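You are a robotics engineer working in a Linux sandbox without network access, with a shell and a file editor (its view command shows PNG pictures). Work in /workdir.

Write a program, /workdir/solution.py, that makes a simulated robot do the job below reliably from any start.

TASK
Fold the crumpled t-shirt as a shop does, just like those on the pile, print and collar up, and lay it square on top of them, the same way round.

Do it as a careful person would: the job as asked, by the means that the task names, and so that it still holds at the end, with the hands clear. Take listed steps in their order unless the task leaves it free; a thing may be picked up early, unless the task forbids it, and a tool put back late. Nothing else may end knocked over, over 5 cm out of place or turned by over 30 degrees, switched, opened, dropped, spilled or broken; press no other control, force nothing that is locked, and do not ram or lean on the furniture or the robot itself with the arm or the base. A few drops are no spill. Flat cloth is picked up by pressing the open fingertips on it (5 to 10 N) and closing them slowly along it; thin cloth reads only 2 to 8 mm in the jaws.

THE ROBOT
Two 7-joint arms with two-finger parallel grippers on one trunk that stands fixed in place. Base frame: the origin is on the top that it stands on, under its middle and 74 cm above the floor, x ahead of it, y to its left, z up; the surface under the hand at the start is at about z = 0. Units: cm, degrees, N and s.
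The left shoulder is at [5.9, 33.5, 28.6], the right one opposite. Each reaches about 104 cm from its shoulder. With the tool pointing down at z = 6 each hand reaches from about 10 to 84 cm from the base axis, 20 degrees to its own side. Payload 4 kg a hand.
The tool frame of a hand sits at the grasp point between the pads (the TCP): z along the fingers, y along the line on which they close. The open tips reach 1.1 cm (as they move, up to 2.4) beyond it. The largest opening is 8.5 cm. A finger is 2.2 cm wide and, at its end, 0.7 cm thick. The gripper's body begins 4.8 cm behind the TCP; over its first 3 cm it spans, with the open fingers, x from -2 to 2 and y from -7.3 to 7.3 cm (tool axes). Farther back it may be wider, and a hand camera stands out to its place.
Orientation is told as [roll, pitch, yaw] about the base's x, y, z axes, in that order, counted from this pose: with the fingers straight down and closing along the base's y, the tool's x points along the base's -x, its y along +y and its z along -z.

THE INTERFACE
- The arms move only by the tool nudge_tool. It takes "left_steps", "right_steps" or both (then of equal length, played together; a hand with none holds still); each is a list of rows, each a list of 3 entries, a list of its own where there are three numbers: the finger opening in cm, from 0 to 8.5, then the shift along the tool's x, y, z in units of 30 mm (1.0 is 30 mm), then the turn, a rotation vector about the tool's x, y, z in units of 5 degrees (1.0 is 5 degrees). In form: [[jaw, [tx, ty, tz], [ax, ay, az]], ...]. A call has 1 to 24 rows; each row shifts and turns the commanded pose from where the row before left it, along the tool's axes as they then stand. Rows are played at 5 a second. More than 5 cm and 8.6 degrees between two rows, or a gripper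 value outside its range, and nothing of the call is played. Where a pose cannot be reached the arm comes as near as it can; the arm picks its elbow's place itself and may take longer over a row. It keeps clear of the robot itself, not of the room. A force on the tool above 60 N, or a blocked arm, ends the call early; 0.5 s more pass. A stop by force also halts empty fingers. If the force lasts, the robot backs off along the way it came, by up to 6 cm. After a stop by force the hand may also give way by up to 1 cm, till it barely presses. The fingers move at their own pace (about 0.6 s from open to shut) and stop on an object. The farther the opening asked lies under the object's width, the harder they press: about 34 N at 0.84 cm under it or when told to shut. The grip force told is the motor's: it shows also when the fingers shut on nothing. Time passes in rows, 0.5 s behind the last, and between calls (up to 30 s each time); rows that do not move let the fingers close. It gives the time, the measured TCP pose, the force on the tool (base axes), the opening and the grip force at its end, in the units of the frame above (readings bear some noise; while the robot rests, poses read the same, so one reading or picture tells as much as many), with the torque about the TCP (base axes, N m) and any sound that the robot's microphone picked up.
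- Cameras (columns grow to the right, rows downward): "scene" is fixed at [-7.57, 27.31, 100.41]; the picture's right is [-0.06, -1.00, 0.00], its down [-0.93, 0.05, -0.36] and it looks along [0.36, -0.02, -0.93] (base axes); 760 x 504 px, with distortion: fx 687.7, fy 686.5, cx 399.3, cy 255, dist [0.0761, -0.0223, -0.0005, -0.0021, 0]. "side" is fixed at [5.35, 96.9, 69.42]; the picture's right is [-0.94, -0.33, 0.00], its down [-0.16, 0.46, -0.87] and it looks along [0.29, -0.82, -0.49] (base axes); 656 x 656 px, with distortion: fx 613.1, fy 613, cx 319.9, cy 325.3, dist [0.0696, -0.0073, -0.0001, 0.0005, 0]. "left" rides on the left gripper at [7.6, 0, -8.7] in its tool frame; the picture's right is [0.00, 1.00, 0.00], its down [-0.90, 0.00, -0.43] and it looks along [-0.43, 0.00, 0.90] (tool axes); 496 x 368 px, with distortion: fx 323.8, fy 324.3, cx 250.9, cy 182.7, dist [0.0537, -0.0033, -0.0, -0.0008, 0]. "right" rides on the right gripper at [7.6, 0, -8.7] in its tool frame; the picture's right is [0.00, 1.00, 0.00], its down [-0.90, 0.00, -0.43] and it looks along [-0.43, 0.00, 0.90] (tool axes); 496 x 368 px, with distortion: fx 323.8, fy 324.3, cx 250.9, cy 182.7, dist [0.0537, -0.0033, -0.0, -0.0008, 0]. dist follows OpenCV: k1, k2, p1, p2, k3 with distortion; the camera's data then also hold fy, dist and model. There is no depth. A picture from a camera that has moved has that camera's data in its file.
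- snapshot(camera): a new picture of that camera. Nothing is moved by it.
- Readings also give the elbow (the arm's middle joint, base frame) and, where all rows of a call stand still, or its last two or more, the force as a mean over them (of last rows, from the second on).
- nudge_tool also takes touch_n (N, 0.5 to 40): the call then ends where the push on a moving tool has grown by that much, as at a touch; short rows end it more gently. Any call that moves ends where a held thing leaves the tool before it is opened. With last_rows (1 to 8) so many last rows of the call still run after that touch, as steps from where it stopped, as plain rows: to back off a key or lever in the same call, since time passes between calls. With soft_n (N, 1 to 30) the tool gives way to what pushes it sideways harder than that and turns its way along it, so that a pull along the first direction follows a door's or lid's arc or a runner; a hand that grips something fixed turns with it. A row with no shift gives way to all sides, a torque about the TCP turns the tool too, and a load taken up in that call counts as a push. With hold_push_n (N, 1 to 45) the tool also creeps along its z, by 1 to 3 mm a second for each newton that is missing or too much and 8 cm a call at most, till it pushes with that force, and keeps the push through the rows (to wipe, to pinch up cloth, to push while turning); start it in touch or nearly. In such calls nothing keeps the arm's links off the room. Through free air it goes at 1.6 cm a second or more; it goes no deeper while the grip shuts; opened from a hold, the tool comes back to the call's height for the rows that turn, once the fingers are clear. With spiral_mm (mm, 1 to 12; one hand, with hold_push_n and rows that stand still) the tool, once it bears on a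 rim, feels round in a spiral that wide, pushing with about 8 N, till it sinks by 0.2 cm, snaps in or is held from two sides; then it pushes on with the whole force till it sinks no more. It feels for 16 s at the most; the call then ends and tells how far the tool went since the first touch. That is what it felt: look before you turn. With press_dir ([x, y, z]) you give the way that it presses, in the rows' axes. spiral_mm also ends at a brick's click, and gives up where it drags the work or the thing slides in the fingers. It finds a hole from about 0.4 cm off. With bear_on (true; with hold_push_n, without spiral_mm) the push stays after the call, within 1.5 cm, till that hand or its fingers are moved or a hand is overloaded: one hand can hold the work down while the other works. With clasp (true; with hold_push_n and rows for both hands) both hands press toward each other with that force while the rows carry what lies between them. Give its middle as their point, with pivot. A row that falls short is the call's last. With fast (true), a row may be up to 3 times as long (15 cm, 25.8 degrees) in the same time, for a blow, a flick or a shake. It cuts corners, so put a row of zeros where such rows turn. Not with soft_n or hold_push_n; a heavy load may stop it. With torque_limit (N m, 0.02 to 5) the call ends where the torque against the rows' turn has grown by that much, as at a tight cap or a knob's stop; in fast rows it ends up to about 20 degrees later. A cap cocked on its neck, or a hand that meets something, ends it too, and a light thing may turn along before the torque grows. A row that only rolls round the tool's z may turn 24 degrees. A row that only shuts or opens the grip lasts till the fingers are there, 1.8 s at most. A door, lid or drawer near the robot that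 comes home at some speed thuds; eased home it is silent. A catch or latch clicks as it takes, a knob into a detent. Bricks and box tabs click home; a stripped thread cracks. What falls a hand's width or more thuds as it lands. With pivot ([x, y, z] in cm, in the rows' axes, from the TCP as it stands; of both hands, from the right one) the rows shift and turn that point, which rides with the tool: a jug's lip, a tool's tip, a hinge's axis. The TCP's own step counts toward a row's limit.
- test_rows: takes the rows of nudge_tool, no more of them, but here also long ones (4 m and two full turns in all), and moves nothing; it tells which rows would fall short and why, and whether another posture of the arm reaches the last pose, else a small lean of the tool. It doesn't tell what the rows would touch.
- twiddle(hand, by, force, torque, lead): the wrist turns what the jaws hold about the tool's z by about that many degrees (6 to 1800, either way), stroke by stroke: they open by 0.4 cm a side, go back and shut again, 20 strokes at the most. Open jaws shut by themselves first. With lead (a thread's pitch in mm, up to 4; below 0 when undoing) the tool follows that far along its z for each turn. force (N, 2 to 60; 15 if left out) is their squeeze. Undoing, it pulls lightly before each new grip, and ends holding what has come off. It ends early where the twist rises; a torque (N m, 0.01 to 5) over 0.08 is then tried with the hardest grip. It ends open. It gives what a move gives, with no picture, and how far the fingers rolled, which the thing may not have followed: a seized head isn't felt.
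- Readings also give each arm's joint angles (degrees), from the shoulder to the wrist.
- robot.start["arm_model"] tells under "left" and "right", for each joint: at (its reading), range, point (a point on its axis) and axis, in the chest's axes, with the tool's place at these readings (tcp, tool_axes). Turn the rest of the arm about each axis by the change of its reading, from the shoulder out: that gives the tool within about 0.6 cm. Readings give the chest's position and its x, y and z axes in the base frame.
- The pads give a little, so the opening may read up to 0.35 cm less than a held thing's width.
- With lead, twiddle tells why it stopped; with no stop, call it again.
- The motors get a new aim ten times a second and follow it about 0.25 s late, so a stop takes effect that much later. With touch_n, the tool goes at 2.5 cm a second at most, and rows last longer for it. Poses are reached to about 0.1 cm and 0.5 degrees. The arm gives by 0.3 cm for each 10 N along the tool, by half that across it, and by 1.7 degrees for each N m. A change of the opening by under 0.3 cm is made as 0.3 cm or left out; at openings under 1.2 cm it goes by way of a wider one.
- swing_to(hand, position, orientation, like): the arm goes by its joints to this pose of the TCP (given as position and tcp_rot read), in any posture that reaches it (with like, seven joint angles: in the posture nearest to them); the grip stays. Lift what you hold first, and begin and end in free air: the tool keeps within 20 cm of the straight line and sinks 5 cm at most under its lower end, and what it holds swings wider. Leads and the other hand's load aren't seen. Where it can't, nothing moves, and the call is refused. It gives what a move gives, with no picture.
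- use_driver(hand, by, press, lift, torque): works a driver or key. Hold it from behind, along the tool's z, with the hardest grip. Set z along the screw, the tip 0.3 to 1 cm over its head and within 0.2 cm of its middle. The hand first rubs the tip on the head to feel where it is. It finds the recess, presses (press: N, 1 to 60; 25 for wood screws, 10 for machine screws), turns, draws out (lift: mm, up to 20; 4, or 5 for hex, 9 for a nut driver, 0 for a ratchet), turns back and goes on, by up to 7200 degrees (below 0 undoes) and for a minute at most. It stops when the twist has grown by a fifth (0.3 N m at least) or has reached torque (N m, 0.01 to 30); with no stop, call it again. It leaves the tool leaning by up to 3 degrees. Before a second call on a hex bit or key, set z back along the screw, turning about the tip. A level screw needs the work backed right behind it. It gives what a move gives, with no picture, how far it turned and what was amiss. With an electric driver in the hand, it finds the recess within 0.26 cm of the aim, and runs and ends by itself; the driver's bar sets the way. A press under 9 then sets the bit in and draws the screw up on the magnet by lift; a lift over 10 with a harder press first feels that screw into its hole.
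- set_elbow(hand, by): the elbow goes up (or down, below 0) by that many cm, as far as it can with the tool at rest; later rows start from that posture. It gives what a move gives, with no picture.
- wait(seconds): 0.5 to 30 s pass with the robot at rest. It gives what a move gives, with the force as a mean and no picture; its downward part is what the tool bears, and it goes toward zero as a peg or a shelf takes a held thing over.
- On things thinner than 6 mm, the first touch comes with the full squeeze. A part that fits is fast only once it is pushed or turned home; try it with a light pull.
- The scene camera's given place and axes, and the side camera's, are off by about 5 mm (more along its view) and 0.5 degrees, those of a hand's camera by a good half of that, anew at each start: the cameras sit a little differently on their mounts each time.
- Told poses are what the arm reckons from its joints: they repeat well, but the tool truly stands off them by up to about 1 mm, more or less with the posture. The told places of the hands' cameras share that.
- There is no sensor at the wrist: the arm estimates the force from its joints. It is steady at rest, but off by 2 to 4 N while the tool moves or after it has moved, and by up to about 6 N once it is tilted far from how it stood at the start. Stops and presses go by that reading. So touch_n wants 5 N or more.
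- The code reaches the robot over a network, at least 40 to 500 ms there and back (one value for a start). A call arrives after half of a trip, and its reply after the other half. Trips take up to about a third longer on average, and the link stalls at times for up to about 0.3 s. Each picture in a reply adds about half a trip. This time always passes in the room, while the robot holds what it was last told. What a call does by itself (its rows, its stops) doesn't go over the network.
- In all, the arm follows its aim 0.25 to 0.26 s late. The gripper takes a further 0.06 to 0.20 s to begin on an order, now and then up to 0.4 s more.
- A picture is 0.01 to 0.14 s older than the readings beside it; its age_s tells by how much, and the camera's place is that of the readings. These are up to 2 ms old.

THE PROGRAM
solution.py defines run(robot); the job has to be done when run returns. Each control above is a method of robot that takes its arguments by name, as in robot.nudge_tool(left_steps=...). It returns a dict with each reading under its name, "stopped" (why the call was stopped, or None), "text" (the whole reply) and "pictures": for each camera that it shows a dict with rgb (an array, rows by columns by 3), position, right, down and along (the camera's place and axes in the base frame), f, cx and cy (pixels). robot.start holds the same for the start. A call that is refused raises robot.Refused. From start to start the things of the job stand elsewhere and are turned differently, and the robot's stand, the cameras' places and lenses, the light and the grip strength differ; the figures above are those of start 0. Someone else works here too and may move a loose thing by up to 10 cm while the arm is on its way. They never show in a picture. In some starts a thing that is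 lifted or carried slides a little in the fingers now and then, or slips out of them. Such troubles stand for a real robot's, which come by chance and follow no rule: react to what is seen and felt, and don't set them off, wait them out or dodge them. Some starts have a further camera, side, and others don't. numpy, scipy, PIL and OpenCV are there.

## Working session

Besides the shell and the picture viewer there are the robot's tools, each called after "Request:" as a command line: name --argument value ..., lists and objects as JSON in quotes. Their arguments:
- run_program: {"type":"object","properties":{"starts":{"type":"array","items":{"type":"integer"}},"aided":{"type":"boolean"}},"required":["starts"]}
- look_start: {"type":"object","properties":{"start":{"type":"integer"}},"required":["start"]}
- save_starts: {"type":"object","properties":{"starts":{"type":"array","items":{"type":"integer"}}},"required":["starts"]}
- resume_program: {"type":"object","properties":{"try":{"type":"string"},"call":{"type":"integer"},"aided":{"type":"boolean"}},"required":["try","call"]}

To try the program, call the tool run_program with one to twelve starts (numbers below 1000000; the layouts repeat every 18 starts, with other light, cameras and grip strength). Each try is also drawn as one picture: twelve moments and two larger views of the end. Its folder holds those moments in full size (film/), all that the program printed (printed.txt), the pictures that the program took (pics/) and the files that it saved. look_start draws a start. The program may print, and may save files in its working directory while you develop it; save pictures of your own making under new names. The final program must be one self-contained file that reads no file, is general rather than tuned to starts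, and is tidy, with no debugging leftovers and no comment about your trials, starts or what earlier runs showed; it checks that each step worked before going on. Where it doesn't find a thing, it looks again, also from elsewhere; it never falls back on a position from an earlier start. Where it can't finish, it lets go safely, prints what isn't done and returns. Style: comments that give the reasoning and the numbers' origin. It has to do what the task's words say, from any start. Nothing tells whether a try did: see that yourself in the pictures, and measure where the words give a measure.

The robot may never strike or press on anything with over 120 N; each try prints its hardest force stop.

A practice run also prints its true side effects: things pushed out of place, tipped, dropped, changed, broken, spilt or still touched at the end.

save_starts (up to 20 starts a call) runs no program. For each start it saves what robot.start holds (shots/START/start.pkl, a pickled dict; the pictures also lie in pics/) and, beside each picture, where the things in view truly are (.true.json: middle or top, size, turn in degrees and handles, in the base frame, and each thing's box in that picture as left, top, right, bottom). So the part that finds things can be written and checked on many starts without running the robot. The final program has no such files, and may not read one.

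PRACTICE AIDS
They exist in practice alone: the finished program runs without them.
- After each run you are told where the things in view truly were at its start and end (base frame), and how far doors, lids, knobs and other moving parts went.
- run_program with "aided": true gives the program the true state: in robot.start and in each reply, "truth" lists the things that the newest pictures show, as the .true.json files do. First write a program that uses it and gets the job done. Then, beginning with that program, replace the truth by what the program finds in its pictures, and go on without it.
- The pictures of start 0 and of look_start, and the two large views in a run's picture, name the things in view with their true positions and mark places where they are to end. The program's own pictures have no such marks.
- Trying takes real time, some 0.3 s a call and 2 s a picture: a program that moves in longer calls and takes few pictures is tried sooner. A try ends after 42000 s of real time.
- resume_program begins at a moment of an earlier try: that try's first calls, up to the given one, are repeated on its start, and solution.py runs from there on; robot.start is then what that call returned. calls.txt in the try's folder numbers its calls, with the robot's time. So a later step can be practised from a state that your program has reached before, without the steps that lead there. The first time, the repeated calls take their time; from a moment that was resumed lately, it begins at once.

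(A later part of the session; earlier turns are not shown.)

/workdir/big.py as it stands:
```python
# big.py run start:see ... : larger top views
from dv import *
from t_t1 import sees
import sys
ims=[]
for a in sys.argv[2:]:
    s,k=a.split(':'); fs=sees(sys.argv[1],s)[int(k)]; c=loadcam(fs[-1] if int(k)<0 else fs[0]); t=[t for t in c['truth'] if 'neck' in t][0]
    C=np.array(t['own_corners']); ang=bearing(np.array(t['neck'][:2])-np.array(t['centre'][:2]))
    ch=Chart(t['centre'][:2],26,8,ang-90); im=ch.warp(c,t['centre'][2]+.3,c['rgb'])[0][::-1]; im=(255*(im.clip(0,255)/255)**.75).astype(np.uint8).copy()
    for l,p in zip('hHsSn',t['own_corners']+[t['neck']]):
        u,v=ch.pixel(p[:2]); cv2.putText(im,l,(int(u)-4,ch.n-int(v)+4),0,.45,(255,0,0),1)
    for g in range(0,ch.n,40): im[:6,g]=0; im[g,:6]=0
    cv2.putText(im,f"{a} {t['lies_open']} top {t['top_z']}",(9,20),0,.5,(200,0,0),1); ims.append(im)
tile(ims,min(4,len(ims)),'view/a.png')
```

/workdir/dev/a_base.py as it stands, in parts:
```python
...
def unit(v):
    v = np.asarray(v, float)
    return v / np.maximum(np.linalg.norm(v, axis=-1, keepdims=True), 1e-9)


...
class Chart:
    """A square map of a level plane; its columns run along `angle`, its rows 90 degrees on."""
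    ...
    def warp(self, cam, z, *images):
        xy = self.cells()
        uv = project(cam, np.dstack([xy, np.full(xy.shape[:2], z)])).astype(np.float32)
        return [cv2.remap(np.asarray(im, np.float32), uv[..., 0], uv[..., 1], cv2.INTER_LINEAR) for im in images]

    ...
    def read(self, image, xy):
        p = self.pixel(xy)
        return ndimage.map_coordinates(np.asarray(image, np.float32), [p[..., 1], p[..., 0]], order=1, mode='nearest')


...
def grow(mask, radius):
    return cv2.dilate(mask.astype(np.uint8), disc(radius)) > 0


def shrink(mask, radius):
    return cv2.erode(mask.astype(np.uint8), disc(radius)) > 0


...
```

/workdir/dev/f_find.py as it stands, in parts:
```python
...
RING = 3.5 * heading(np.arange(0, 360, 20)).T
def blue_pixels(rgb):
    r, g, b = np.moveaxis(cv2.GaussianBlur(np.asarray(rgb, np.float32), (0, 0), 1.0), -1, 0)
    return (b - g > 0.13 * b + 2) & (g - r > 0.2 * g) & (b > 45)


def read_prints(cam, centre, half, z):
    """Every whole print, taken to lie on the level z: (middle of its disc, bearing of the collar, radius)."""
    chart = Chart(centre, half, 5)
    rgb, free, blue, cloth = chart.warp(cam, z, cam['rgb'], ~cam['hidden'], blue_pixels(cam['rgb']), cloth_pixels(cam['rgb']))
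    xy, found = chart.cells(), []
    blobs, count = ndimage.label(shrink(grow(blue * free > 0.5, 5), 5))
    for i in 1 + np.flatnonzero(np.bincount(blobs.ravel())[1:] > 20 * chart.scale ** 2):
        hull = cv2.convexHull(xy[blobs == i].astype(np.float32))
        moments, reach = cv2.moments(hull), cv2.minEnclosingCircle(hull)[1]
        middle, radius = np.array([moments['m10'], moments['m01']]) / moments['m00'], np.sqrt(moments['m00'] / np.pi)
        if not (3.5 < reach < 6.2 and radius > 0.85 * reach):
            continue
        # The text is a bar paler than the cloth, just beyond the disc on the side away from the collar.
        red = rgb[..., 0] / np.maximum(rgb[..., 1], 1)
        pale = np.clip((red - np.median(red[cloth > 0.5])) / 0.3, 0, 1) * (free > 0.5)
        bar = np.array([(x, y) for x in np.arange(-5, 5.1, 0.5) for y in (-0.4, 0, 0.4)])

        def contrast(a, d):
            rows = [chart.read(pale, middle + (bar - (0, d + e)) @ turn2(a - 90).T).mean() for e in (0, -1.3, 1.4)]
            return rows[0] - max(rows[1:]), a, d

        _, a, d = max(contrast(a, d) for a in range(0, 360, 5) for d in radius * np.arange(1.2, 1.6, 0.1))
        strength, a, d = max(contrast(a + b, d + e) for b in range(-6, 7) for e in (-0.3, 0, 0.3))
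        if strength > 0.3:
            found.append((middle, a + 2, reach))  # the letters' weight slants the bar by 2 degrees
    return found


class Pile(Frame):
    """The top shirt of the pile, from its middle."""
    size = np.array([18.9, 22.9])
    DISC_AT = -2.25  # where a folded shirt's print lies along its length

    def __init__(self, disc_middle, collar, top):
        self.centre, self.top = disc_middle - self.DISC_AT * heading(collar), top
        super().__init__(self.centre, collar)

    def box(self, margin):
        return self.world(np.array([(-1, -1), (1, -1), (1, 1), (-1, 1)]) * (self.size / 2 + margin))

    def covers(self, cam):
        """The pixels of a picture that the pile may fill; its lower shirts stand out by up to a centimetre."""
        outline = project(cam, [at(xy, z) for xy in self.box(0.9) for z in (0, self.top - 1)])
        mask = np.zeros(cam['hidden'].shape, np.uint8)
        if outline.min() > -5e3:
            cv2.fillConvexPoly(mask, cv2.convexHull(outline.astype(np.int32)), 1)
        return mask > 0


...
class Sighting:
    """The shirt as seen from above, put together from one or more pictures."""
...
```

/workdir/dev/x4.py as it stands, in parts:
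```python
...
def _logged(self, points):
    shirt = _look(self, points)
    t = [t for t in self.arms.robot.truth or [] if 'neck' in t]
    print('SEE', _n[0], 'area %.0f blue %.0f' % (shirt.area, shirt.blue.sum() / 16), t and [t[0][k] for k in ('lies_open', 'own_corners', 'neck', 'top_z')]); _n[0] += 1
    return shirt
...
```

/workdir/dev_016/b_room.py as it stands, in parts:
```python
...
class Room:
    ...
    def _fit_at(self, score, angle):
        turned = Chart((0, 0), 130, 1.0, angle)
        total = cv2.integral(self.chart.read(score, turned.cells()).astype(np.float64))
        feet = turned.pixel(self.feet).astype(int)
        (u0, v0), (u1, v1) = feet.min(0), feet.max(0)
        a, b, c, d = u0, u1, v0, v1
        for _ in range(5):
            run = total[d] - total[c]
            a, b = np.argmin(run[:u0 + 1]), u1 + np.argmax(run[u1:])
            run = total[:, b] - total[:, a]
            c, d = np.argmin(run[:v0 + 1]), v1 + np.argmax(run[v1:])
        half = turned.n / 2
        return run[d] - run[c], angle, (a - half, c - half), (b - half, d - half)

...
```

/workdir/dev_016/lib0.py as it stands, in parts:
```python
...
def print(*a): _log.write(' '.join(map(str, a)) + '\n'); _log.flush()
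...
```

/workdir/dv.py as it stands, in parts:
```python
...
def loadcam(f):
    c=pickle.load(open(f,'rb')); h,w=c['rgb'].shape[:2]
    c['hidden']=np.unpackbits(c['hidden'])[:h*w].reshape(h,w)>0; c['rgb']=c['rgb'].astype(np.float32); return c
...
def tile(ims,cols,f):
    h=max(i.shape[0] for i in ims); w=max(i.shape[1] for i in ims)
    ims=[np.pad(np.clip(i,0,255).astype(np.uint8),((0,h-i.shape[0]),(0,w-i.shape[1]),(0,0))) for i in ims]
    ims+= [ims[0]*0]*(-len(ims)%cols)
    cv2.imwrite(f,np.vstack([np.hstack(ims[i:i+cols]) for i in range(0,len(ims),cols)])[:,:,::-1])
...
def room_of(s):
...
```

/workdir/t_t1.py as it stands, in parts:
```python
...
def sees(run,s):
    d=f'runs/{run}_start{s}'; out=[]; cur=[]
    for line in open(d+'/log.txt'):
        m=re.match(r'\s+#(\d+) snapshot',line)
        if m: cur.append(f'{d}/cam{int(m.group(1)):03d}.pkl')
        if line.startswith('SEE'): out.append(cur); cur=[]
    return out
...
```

View /workdir/view/a.png

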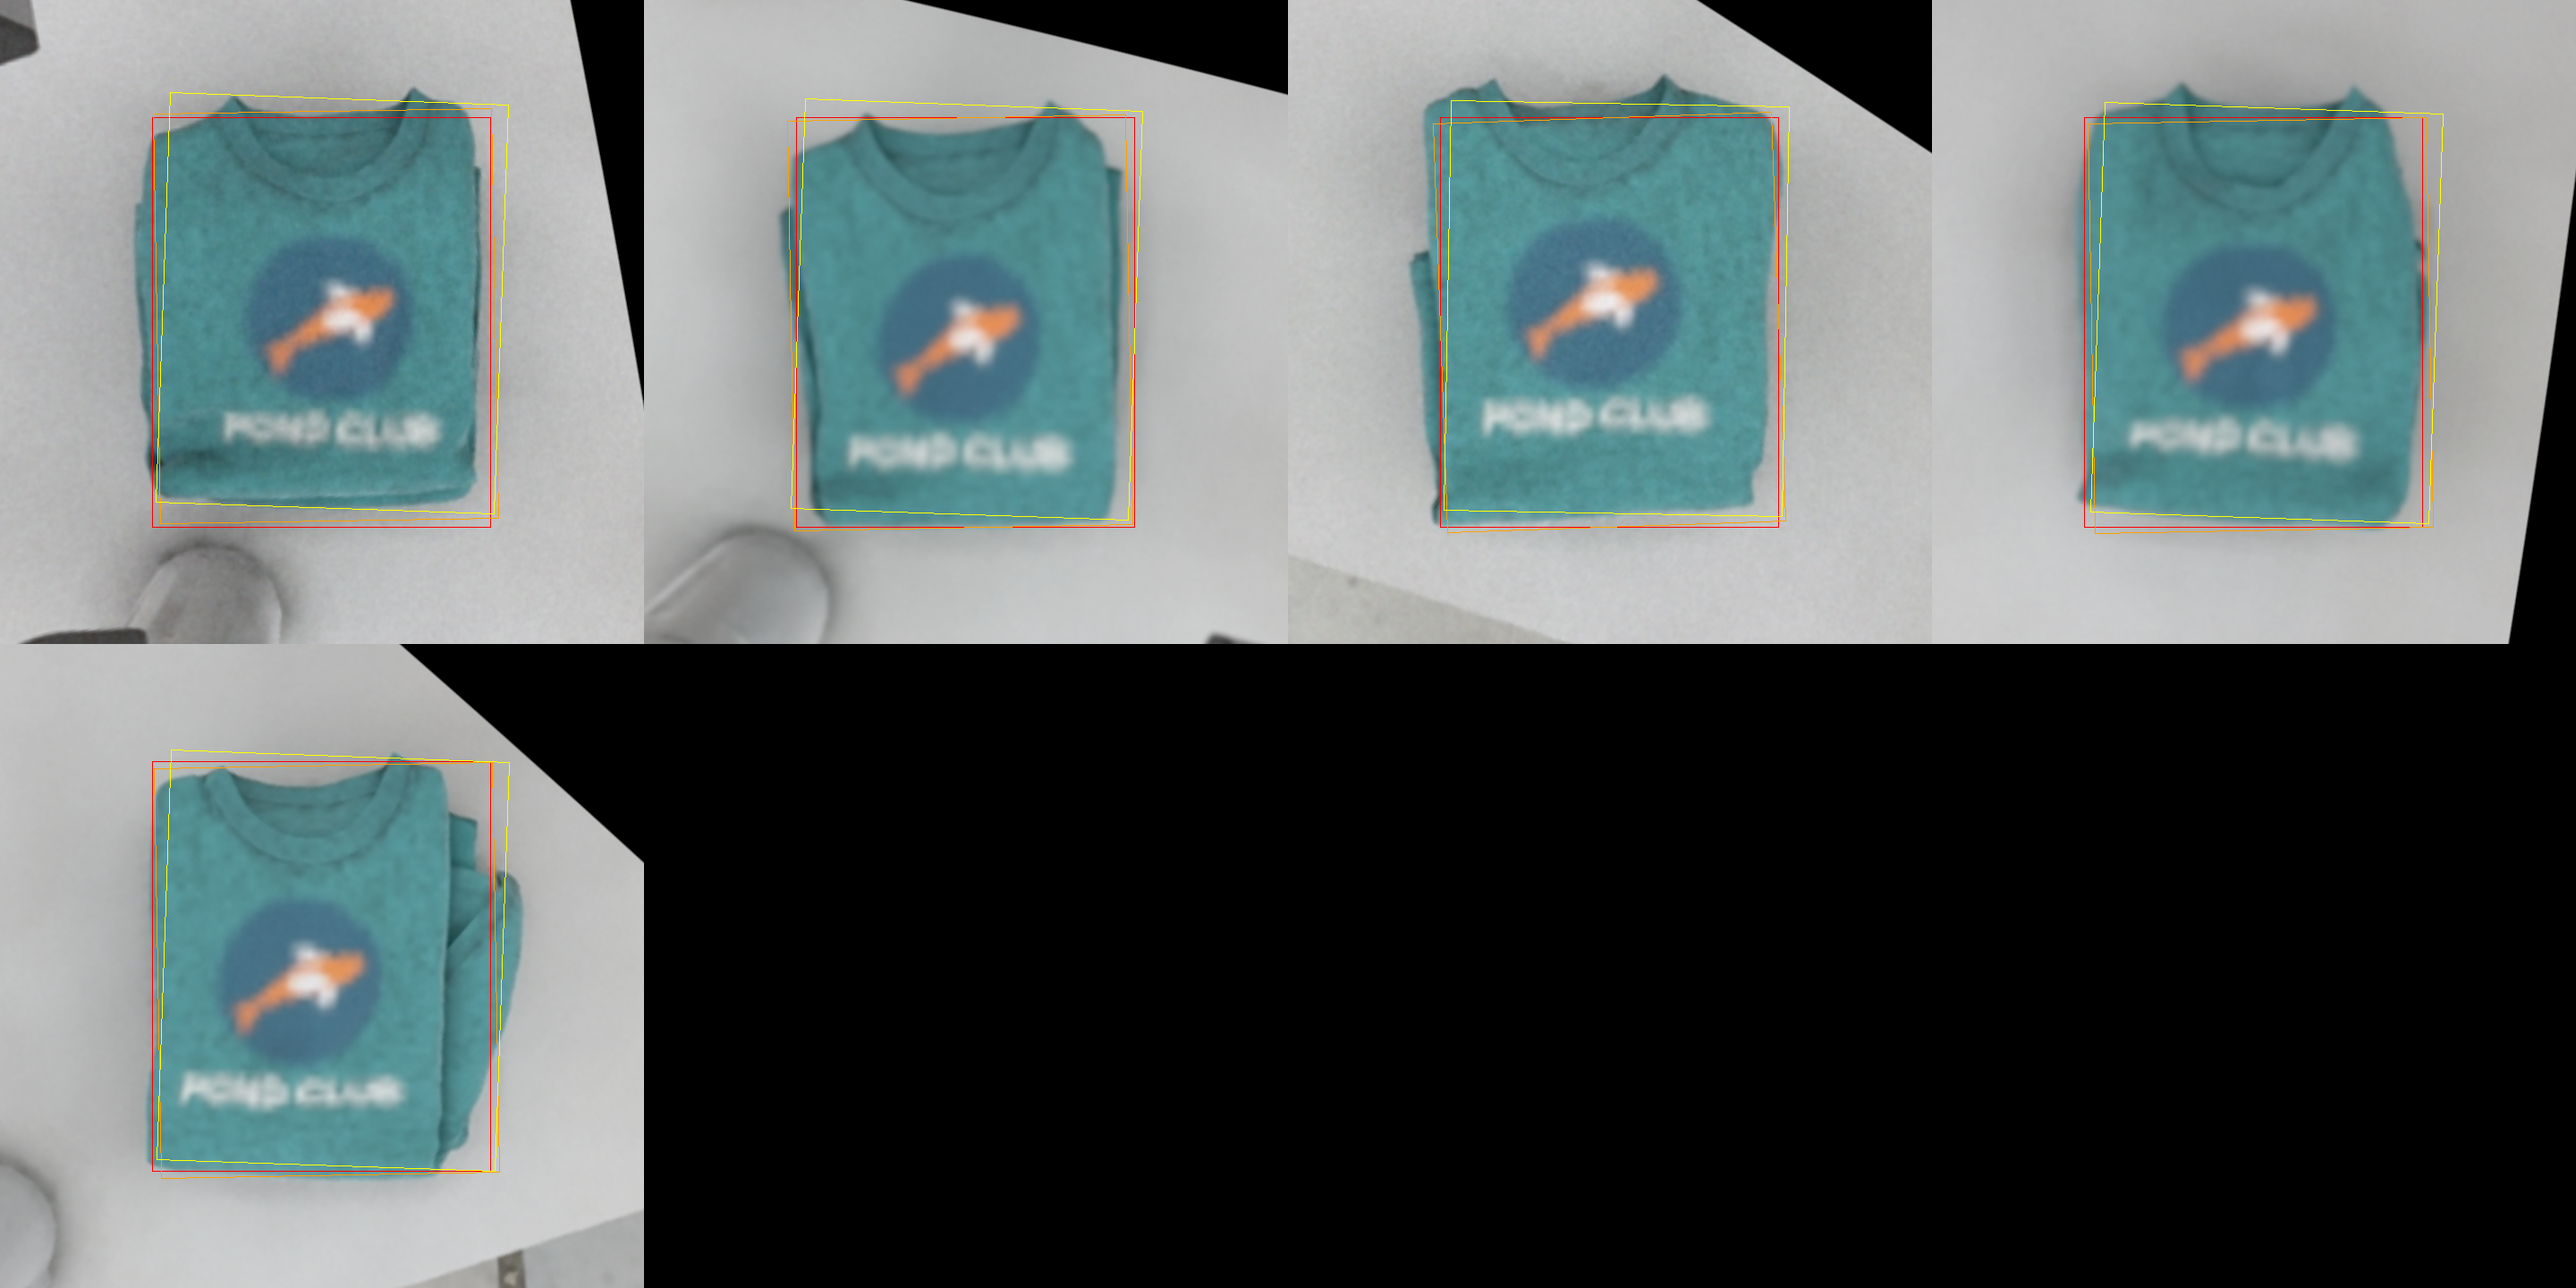

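```bash
cd /workdir && cat > t_pr.py <<'EOF'
from dv import *
from t_t1 import sees
import sys,inspect
src=open('dev/f_find.py').read()
a=src.index('def read_prints'); b=src.index('class Pile')
exec(src[a:b].replace("        if not (3.5 < reach","        D.append([reach,radius/reach])\n        if not (3.5 < reach").replace("        if strength > 0.3:","        D[-1]+=[strength,a,d/radius]\n        if strength > 0.3:"))
for run in sys.argv[1:]:
  for d in sorted(glob.glob(f'runs/{run}_start*')):
    s=d.split('start')[1]
    for k,fs in enumerate(sees(run,s)):
        for f in fs:
            c=loadcam(f); t=[t for t in c['truth'] if 'neck' in t]
            if not t: continue
            D=[]; p=read_prints(c,np.array(t[0]['centre'][:2]),22,.8)
            if D: print(run,s,k,t[0]['lies_open'],len(p),[np.round(x,2).tolist() for x in D])
EOF
python3 t_pr.py 023 | awk '{ if ($5==0 || 1) print }' | cut -c1-120
```

```text
023 0 2 0.62 0 [[4.62, 0.86, 0.05, 111.0, 1.68]]
023 0 2 0.62 0 [[4.71, 0.85]]
023 0 3 0.82 1 [[4.64, 0.91, 0.69, 253.0, 1.4]]
023 0 4 0.66 1 [[4.57, 0.97, 0.6, 255.0, 1.47]]
023 0 5 0.44 1 [[4.69, 0.97, 0.68, 255.0, 1.4]]
023 0 6 0.26 1 [[4.92, 0.96, 0.73, 259.0, 1.3]]
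023 0 7 0.34 1 [[4.14, 0.91, 0.47, 322.0, 1.5]]
023 0 7 0.34 0 [[4.03, 0.82]]
023 0 8 0.31 1 [[5.34, 0.95, 0.67, 303.0, 1.4]]
023 10 2 0.64 1 [[4.65, 0.95, 0.68, 270.0, 1.4]]
023 10 3 0.77 1 [[4.59, 0.95, 0.65, 163.0, 1.4]]
023 10 4 0.88 1 [[4.5, 0.95, 0.62, 90.0, 1.4]]
023 10 5 0.71 1 [[4.86, 0.93, 0.61, 147.0, 1.47]]
023 10 6 0.47 1 [[4.61, 0.95, 0.62, 143.0, 1.5]]
023 10 6 0.47 1 [[4.82, 0.93, 0.62, 145.0, 1.5]]
023 10 7 0.29 1 [[4.83, 0.95, 0.7, 150.0, 1.3]]
023 10 7 0.29 1 [[4.8, 0.92, 0.64, 148.0, 1.47]]
023 10 8 0.29 1 [[4.66, 0.97, 0.66, 62.0, 1.33]]
023 10 9 0.29 1 [[4.6, 0.58], [4.54, 0.94, 0.6, 58.0, 1.5]]
023 10 9 0.32 1 [[5.44, 0.97, 0.57, 58.0, 1.4]]
023 11 2 0.65 0 [[4.4, 0.67]]
023 11 3 0.86 1 [[4.48, 0.97, 0.58, 283.0, 1.47]]
023 11 4 0.89 1 [[4.5, 0.96, 0.58, 313.0, 1.4]]
023 11 5 0.71 1 [[4.66, 0.96, 0.6, 328.0, 1.4]]
023 11 6 0.48 1 [[4.77, 0.91, 0.63, 328.0, 1.5]]
023 11 7 0.28 1 [[4.81, 0.96, 0.7, 328.0, 1.3]]
023 11 7 0.28 1 [[4.7, 0.96, 0.73, 328.0, 1.4]]
023 11 8 0.28 1 [[4.5, 0.96, 0.6, 56.0, 1.47]]
023 11 9 0.29 1 [[5.45, 0.96, 0.57, 60.0, 1.4]]
023 15 5 0.85 1 [[4.58, 0.9, 0.62, 83.0, 1.3]]
023 15 5 0.85 1 [[4.67, 0.91, 0.73, 85.0, 1.3]]
023 15 6 0.7 1 [[4.56, 0.96, 0.69, 147.0, 1.4]]
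023 15 7 0.47 1 [[4.6, 0.94, 0.63, 148.0, 1.4]]
023 15 8 0.28 1 [[4.78, 0.95, 0.73, 151.0, 1.33]]
023 15 9 0.28 1 [[4.47, 0.96, 0.7, 350.0, 1.4]]
023 15 10 0.28 1 [[4.46, 0.92, 0.65, 348.0, 1.5]]
023 15 10 0.28 1 [[4.53, 0.94, 0.68, 339.0, 1.4]]
023 15 11 0.3 1 [[5.2, 0.97, 0.7, 341.0, 1.4]]
023 3 2 0.62 0 [[4.58, 0.83]]
023 3 2 0.62 0 [[4.57, 0.82]]
023 3 3 0.88 1 [[4.51, 0.97, 0.7, 256.0, 1.4]]
023 3 4 0.74 1 [[4.52, 0.97, 0.63, 286.0, 1.4]]
023 3 5 0.46 1 [[4.59, 0.94, 0.65, 284.0, 1.5]]
023 3 6 0.67 1 [[4.5, 0.95, 0.6, 195.0, 1.5]]
023 3 7 0.44 1 [[4.71, 0.95, 0.6, 197.0, 1.43]]
023 3 9 0.48 0 [[4.59, 0.81]]
023 3 12 0.7 0 [[4.32, 0.73]]
023 3 13 0.88 1 [[4.63, 0.96, 0.7, 31.0, 1.4]]
023 3 13 0.88 1 [[4.59, 0.95, 0.61, 31.0, 1.4]]
023 3 13 0.88 1 [[4.63, 0.95, 0.67, 30.0, 1.4]]
023 3 13 0.88 1 [[4.59, 0.96, 0.7, 30.0, 1.4]]
023 4 4 0.82 1 [[4.7, 0.89, 0.74, 256.0, 1.3]]
023 4 5 0.82 1 [[4.55, 0.96, 0.65, 264.0, 1.4]]
023 4 6 0.6 1 [[4.6, 0.96, 0.71, 273.0, 1.4]]
023 4 7 0.59 1 [[4.5, 0.95, 0.63, 288.0, 1.5]]
023 4 8 0.74 0 [[4.25, 0.76]]
023 4 8 0.74 1 [[4.51, 0.96, 0.64, 279.0, 1.4]]
023 4 9 0.8 1 [[4.48, 0.95, 0.67, 336.0, 1.33]]
023 4 10 0.72 1 [[4.51, 0.94, 0.6, 195.0, 1.4]]
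023 4 10 0.72 1 [[4.56, 0.92, 0.66, 194.0, 1.37]]
023 4 10 0.72 1 [[4.62, 0.94, 0.67, 197.0, 1.33]]
023 4 10 0.72 1 [[4.49, 0.93, 0.66, 197.0, 1.3]]
023 4 11 0.78 1 [[4.65, 0.96, 0.64, 153.0, 1.4]]
023 4 11 0.78 1 [[4.67, 0.96, 0.63, 156.0, 1.33]]
023 4 12 0.72 1 [[4.74, 0.95, 0.66, 103.0, 1.4]]
023 4 13 0.51 1 [[4.58, 0.97, 0.72, 100.0, 1.4]]
023 4 13 0.51 1 [[4.78, 0.93, 0.64, 100.0, 1.4]]
023 6 2 0.59 0 [[4.5, 0.87, 0.06, 91.0, 1.5]]
023 6 2 0.59 0 [[4.49, 0.86, 0.02, 90.0, 1.5]]
023 6 3 0.74 1 [[4.45, 0.95, 0.61, 270.0, 1.5]]
023 6 3 0.74 1 [[4.44, 0.94, 0.68, 274.0, 1.5]]
023 6 4 0.86 1 [[4.52, 0.97, 0.57, 265.0, 1.47]]
023 6 5 0.72 1 [[4.57, 0.96, 0.59, 285.0, 1.4]]
023 6 6 0.49 1 [[4.71, 0.95, 0.58, 285.0, 1.43]]
023 6 7 0.28 1 [[4.9, 0.92, 0.72, 290.0, 1.3]]
023 6 8 0.28 1 [[4.47, 0.94, 0.66, 17.0, 1.43]]
023 6 9 0.28 0 [[5.04, 0.71]]
023 6 9 0.29 1 [[5.31, 0.97, 0.67, 15.0, 1.4]]
023 9 3 0.89 1 [[4.59, 0.94, 0.64, 85.0, 1.4]]
023 9 4 0.68 1 [[4.64, 0.94, 0.6, 73.0, 1.4]]
023 9 5 0.46 0 [[4.42, 0.69]]
023 9 6 0.27 1 [[4.72, 0.96, 0.75, 68.0, 1.4]]
023 9 7 0.27 1 [[4.57, 0.94, 0.61, 11.0, 1.43]]
023 9 8 0.27 0 [[4.53, 0.84]]
023 9 8 0.28 1 [[5.31, 0.96, 0.53, 9.0, 1.46]]
```

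```bash
cd /workdir && cat > t_pr2.py <<'EOF'
from dv import *
from t_t1 import sees
import sys
for a in sys.argv[2:]:
    s,k=a.split(':'); cams=[loadcam(f) for f in sees(sys.argv[1],s)[int(k)]]; room,_=room_of(int(s)%18)
    t=[t for t in cams[-1]['truth'] if 'neck' in t][0]
    S=Sighting(room,cams,np.array(t['centre'][:2]),.8)
    pr=[p for c in cams for p in read_prints(c,S.centre,30,.8)]
    print(a,len(cams),S.print,[(p[0].round(1),p[1],S.chart.read(S.blue,p[0][None]+RING).mean()) for p in pr])
EOF
python3 t_pr2.py 023 3:7 11:3 9:5 3:5 6:6 0:5 10:6
```

```text
3:7 1 (array([25.49518089, 12.78260931]), 199, 4.7188334465026855) [(array([25.5, 12.8]), 199, np.float32(0.8245642))]
11:3 1 None []
9:5 1 (array([46.02647169, 13.57534068]), 70, 4.7435173988342285) [(array([46. , 13.6]), 70, np.float32(0.7953237))]
3:5 1 (array([45.61809193, -4.38109043]), 287, 4.548726558685303) [(array([45.6, -4.4]), 287, np.float32(0.74324906))]
6:6 1 (array([40.23564561, -2.79009604]), 286, 4.7021484375) [(array([40.2, -2.8]), 286, np.float32(0.8054364))]
0:5 1 (array([22.52350093, 19.23336223]), 257, 4.722191333770752) [(array([22.5, 19.2]), 257, np.float32(0.8188714))]
10:6 2 (array([29.74857681, -1.81804915]), 145, 4.601395130157471) [(array([29.7, -1.8]), 145, np.float32(0.8085574)), (array([28.8, -0.1]), 147, np.float32(0.44969687))]
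```

```bash
cd /workdir && cat > t_pr3.py <<'EOF'
from dv import *
from t_t1 import sees
import sys
ims=[]
for a in sys.argv[2:]:
    s,k=a.split(':'); c=loadcam(sees(sys.argv[1],s)[int(k)][0]); t=[t for t in c['truth'] if 'neck' in t][0]
    n=np.array(t['neck'][:2]); ce=np.array(t['centre'][:2]); ch=Chart(n+11*unit(ce-n),11,14)
    rgb,bl=ch.warp(c,1,c['rgb'],blue_pixels(c['rgb'])); r,g,b=np.moveaxis(cv2.GaussianBlur(rgb,(0,0),2),-1,0)
    ims+=[rgb*1.3,np.dstack([bl*255]*3),np.dstack([((b-g)/(b+1)*800)]*3)]
tile(ims,6,'view/a.png')
EOF
python3 t_pr3.py 023 3:7 11:3 9:5 15:5 0:3 4:4
```

```text
(no output)
```

View /workdir/view/a.png

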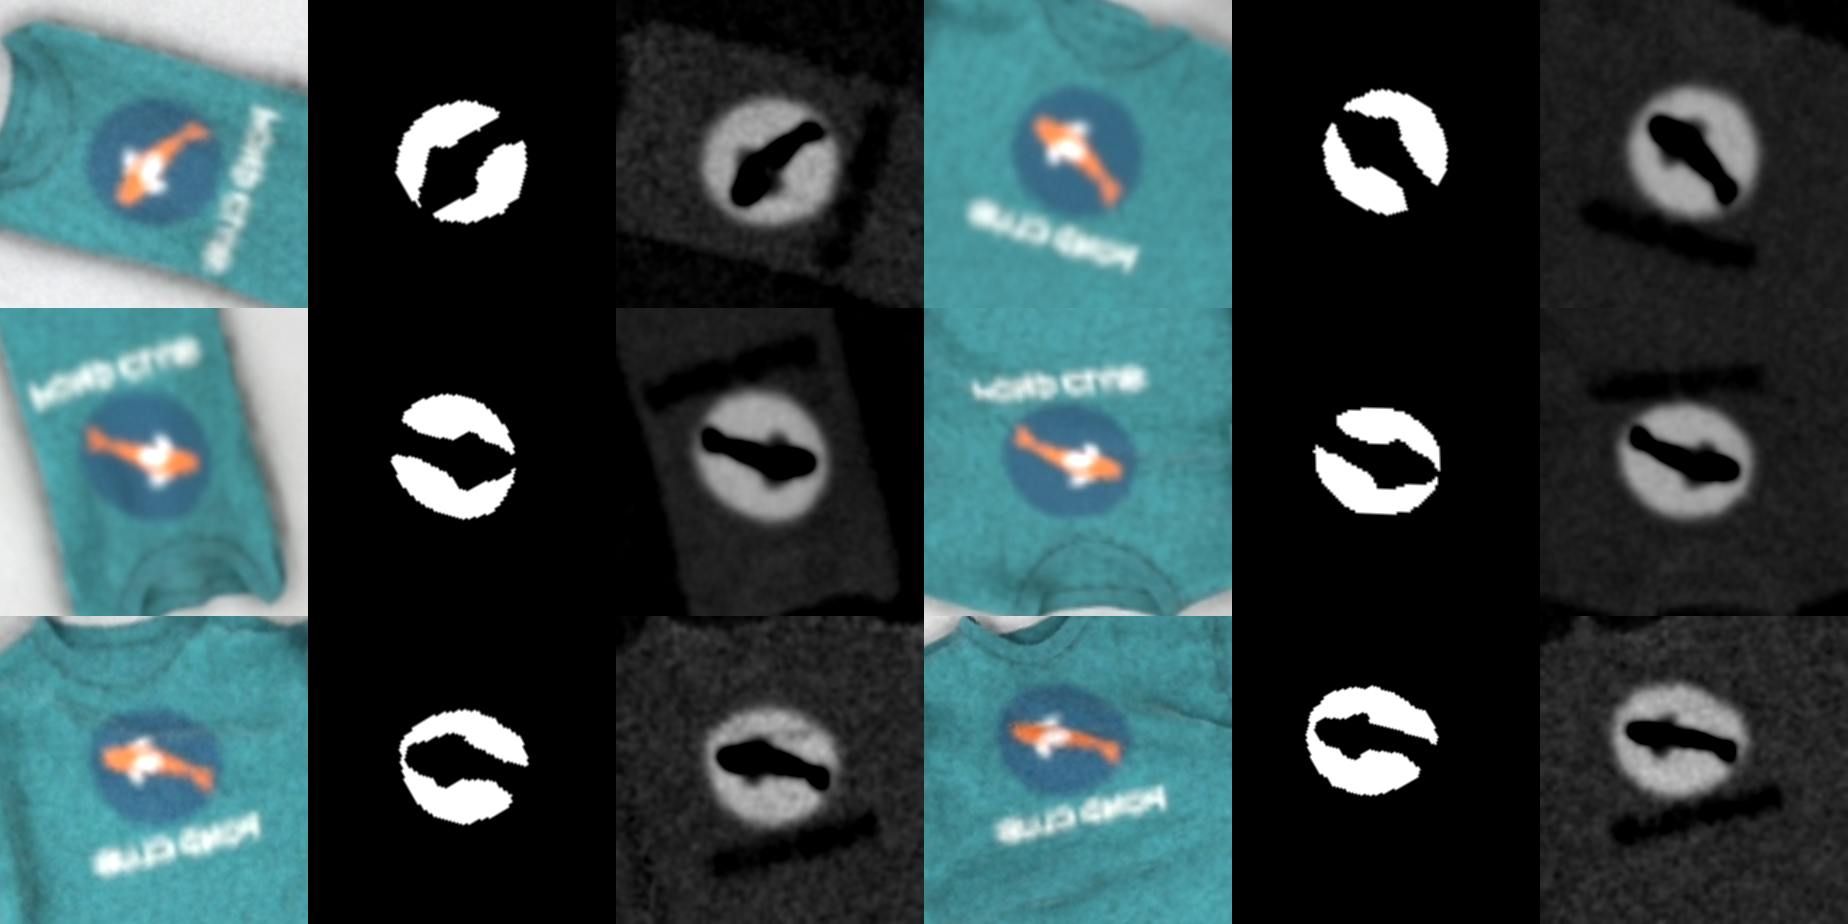

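```bash
cd /workdir && python3 - <<'EOF'
import re
s=open('dev/f_find.py').read()
s=s.replace("""    blobs, count = ndimage.label(shrink(grow(blue * free > 0.5, 5), 5))
    for i in 1 + np.flatnonzero(np.bincount(blobs.ravel())[1:] > 20 * chart.scale ** 2):
""","""    blue = shrink(blue * free > 0.5, 1)
    blobs = ndimage.label(grow(blue, 2 * chart.scale))[0] * grow(blue, 1)  # the fish cuts the disc in two
    for i in 1 + np.flatnonzero(np.bincount(blobs.ravel())[1:] > 15 * chart.scale ** 2):
""")
open('dev/f_find.py','w').write(s)
EOF
python3 t_pr.py 023 | cut -c1-120 | awk '$5==0'; python3 t_pr2.py 023 3:7 11:3 9:5
grep -h 'FOLD?' runs/023_start*/log.txt | grep 'folded \[\]' | sed 's/np.float64//g' | cut -c1-330; python3 big.py 023 4:4 4:5 4:6 4:7 4:8 4:9 4:11 0:3
```

```text
023 0 2 0.62 0 [[4.62, 0.85, 0.05, 111.0, 1.68]]
023 0 2 0.62 0 [[4.67, 0.85, 0.02, 86.0, 1.2]]
023 0 7 0.34 0 [[4.03, 0.81]]
023 11 2 0.65 0 [[4.51, 0.93, 0.02, 96.0, 1.6]]
023 3 2 0.62 0 [[4.56, 0.82]]
023 3 2 0.62 0 [[4.54, 0.81]]
023 3 8 0.44 0 [[4.3, 0.66]]
023 3 9 0.48 0 [[4.71, 0.77]]
023 3 9 0.48 0 [[4.59, 0.81]]
023 3 12 0.7 0 [[4.32, 0.73]]
023 4 8 0.74 0 [[4.37, 0.85]]
023 6 2 0.59 0 [[4.5, 0.86, 0.06, 90.0, 1.5]]
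023 6 2 0.59 0 [[4.47, 0.86, 0.02, 90.0, 1.5]]
023 6 9 0.28 0 [[5.04, 0.71]]
023 9 8 0.27 0 [[4.53, 0.83]]
3:7 1 (array([25.50710843, 12.77623316]), 197, 4.7188334465026855) [(array([25.5, 12.8]), 197, np.float32(0.82314724))]
11:3 1 (array([ 34.30669324, -20.7078979 ]), 287, 4.479067802429199) [(array([ 34.3, -20.7]), 287, np.float32(0.7837074))]
9:5 1 (array([46.02245074, 13.5791701 ]), 70, 4.717091083526611) [(array([46. , 13.6]), 70, np.float32(0.79638886))]
FOLD? folded [] flat [1] skew 0.5 [[14.9, 15.9, 18.3, 18.2, 17.7, 14.2, 14.0, 13.6, 13.1, 12.7, 12.4, 11.6], [17.9, 20.5, 22.9, 22.8, 18.6, 14.3, 14.8, 15.4, 15.6, 15.5, 16.1, 17.1]] [[-2.7, -1.2, -1.6, 0.2, -1.0], [-41.8, -41.7, -41.2, -41.0, -41.0]]
FOLD? folded [] flat [] skew 2.1 [[12.0, 16.5, 21.2, 22.5, 20.5, 12.7, 9.2, 5.9, 2.9, 0.2, -2.8, 0.0], [19.3, 22.8, 24.0, 22.3, 20.0, 15.5, 15.3, 14.8, 15.8, 16.8, 15.1, 0.0]] [[-3.5, -1.3, -0.8, 0.5, -0.8], [-23.3, -25.8, -32.0, -36.8, -36.8]]
FOLD? folded [] flat [] skew 1.6 [[19.6, 23.7, 24.5, 23.0, 20.7, 15.4, 15.2, 15.0, 15.0, 15.4, 11.0, -4.6], [17.7, 18.2, 19.1, 18.7, 16.8, 14.2, 13.9, 13.4, 12.8, 11.9, 12.0, 10.8]] [[-0.4, 1.2, -0.1, 1.1, -0.6], [-34.8, -35.3, -36.7, -37.2, -37.8]]
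FOLD? folded [] flat [-1, 1] skew 0.6 [[18.5, 19.1, 18.9, 17.6, 15.7, 15.6, 15.3, 15.1, 15.3, 15.4, 15.5, 15.6], [18.5, 19.9, 20.5, 21.2, 19.4, 15.2, 15.0, 15.0, 14.8, 15.1, 15.0, 15.6]] [[-1.4, 0.0, -1.0, 0.6, -1.0], [-41.7, -41.5, -41.2, -41.5, -41.6]]
FOLD? folded [] flat [-1] skew 4.3 [[17.9, 18.7, 19.1, 18.4, 16.2, 15.6, 15.6, 15.7, 15.8, 15.8, 15.4, 15.1], [19.0, 21.5, 22.6, 19.9, 17.6, 16.1, 16.0, 16.1, 16.1, 16.2, 15.9, 16.0]] [[-0.9, 0.1, -0.0, -3.2, -2.2], [-40.7, -40.8, -40.7, -41.1, -41.3]]
FOLD? folded [] flat [-1] skew 1.6 [[17.9, 21.0, 23.3, 22.0, 19.8, 15.8, 15.7, 16.0, 15.8, 16.1, 16.0, 15.7], [18.2, 18.0, 17.2, 15.9, 14.6, 14.2, 13.4, 12.9, 12.5, 11.7, 11.1, 10.6]] [[-1.5, -0.9, -1.1, 0.1, -1.1], [-41.2, -41.2, -41.6, -41.8, -41.9]]
FOLD? folded [] flat [-1, 1] skew 0.5 [[16.7, 20.2, 22.6, 21.6, 19.8, 14.8, 14.6, 14.4, 14.1, 13.9, 13.5, 13.2], [17.5, 20.1, 21.2, 22.0, 19.8, 15.1, 15.5, 15.8, 16.1, 16.4, 16.3, 16.1]] [[-3.1, -1.3, -2.3, -0.5, -1.5], [-41.3, -41.2, -40.9, -41.3, -41.5]]
FOLD? folded [] flat [-1, 1] skew 1.6 [[17.2, 17.2, 16.3, 15.5, 15.5, 15.5, 15.5, 15.5, 16.0, 15.9, 16.0, 16.0], [19.0, 23.6, 24.9, 23.4, 20.6, 15.4, 14.7, 13.5, 14.1, 14.4, 14.8, 15.2]] [[-0.4, 0.9, -0.2, 1.0, -0.6], [-41.7, -41.7, -41.8, -41.3, -40.8]]
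FOLD? folded [] flat [] skew 1.3 [[18.3, 20.8, 20.1, 18.8, 16.7, 16.6, 16.5, 16.3, 16.2, 16.1, 15.8, 15.5], [13.7, 18.6, 20.6, 21.9, 19.7, 17.0, 13.3, 13.4, 13.5, 13.7, 14.3, 14.8]] [[-2.6, -2.4, -3.6, -2.5, -3.9], [-41.3, -41.1, -40.7, -39.9, -39.7]]
FOLD? folded [] flat [-1, 1] skew 2.8 [[16.7, 20.0, 19.0, 17.7, 17.1, 16.9, 16.8, 16.5, 16.4, 16.1, 16.0, 16.0], [14.0, 15.5, 17.1, 17.2, 15.0, 13.7, 14.1, 14.4, 14.7, 15.0, 14.9, 14.8]] [[-3.3, -1.8, -0.5, -2.2, -2.5], [-41.2, -41.2, -41.4, -41.2, -41.2]]
FOLD? folded [] flat [] skew 6.2 [[6.7, 6.5, 6.5, 6.5, 6.6, 6.6, 6.6, 6.6, 6.5, 6.6, 6.4, 6.1], [14.0, 16.9, 18.5, 17.1, 15.4, 13.9, 14.3, 14.7, 14.9, 15.2, 15.2, 15.8]] [[-20.0, -2.5, -0.4, -2.2, -3.1], [-20.0, -43.5, -43.7, -41.9, -41.5]]
FOLD? folded [] flat [] skew 1.0 [[14.9, 16.4, 16.7, 16.9, 16.6, 14.7, 14.3, 13.7, 12.7, 12.4, 12.3, 11.5], [15.5, 16.2, 16.8, 17.4, 15.6, 12.9, 13.0, 13.1, 12.9, 12.6, 12.0, 11.1]] [[0.0, 0.2, 1.1, -0.1, -1.1], [-40.9, -41.1, -40.6, -40.6, -40.6]]
FOLD? folded [] flat [] skew 5.8 [[15.6, 17.7, 18.8, 19.0, 17.5, 16.1, 16.2, 16.3, 16.5, 16.4, 16.5, 16.3], [15.6, 17.5, 18.4, 18.5, 14.7, 14.0, 14.3, 14.6, 14.7, 14.9, 14.8, 14.9]] [[-3.9, -4.0, -6.2, -4.0, -3.8], [-41.5, -41.6, -41.3, -40.8, -40.5]]
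FOLD? folded [] flat [] skew 2.8 [[17.9, 17.8, 17.4, 16.7, 15.7, 15.5, 15.4, 15.8, 17.5, 17.0, 14.8, 9.5], [18.2, 22.0, 23.6, 22.0, 19.3, 13.1, 12.2, 11.0, 9.8, 8.6, 7.4, 6.2]] [[-3.3, -2.9, -4.1, -1.0, -1.5], [-37.6, -38.1, -39.7, -38.7, -33.7]]
FOLD? folded [] flat [1] skew 2.5 [[16.6, 17.4, 16.4, 15.8, 14.3, 13.3, 12.5, 11.7, 10.9, 9.9, 9.3, 7.3], [19.3, 21.9, 23.5, 22.1, 19.5, 15.5, 15.3, 15.1, 14.7, 14.5, 14.0, 13.0]] [[-2.3, -2.1, 0.2, 1.1, -0.1], [-36.9, -39.1, -40.2, -40.3, -40.9]]
FOLD? folded [] flat [] skew 0.5 [[4.4, 6.7, 8.6, 10.1, 12.2, 13.3, 13.4, 13.4, 13.3, 13.1, 12.9, 12.2], [15.4, 20.3, 22.5, 22.2, 20.6, 16.0, 16.2, 15.9, 15.3, 14.9, 16.1, 16.5]] [[-10.1, -6.7, -3.3, -2.7, -4.0], [-42.6, -42.4, -41.8, -41.8, -41.6]]
FOLD? folded [] flat [-1, 1] skew 1.1 [[17.2, 18.4, 18.6, 18.1, 17.3, 15.5, 15.2, 15.1, 14.8, 14.5, 13.9, 13.9], [17.8, 19.3, 19.6, 19.2, 19.2, 16.1, 15.9, 15.9, 16.0, 15.8, 15.8, 15.6]] [[-1.1, 0.7, -1.2, 0.6, -1.1], [-40.9, -40.6, -40.2, -40.6, -40.8]]
FOLD? folded [] flat [-1, 1] skew 0.1 [[18.6, 21.7, 22.9, 21.8, 19.6, 15.7, 15.5, 15.4, 15.5, 15.5, 15.5, 15.5], [18.7, 19.0, 18.4, 17.3, 15.7, 15.5, 15.5, 15.3, 15.2, 15.3, 14.9, 14.1]] [[-1.4, -0.3, -0.3, 1.1, 0.2], [-41.3, -41.4, -41.5, -41.8, -41.8]]
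```

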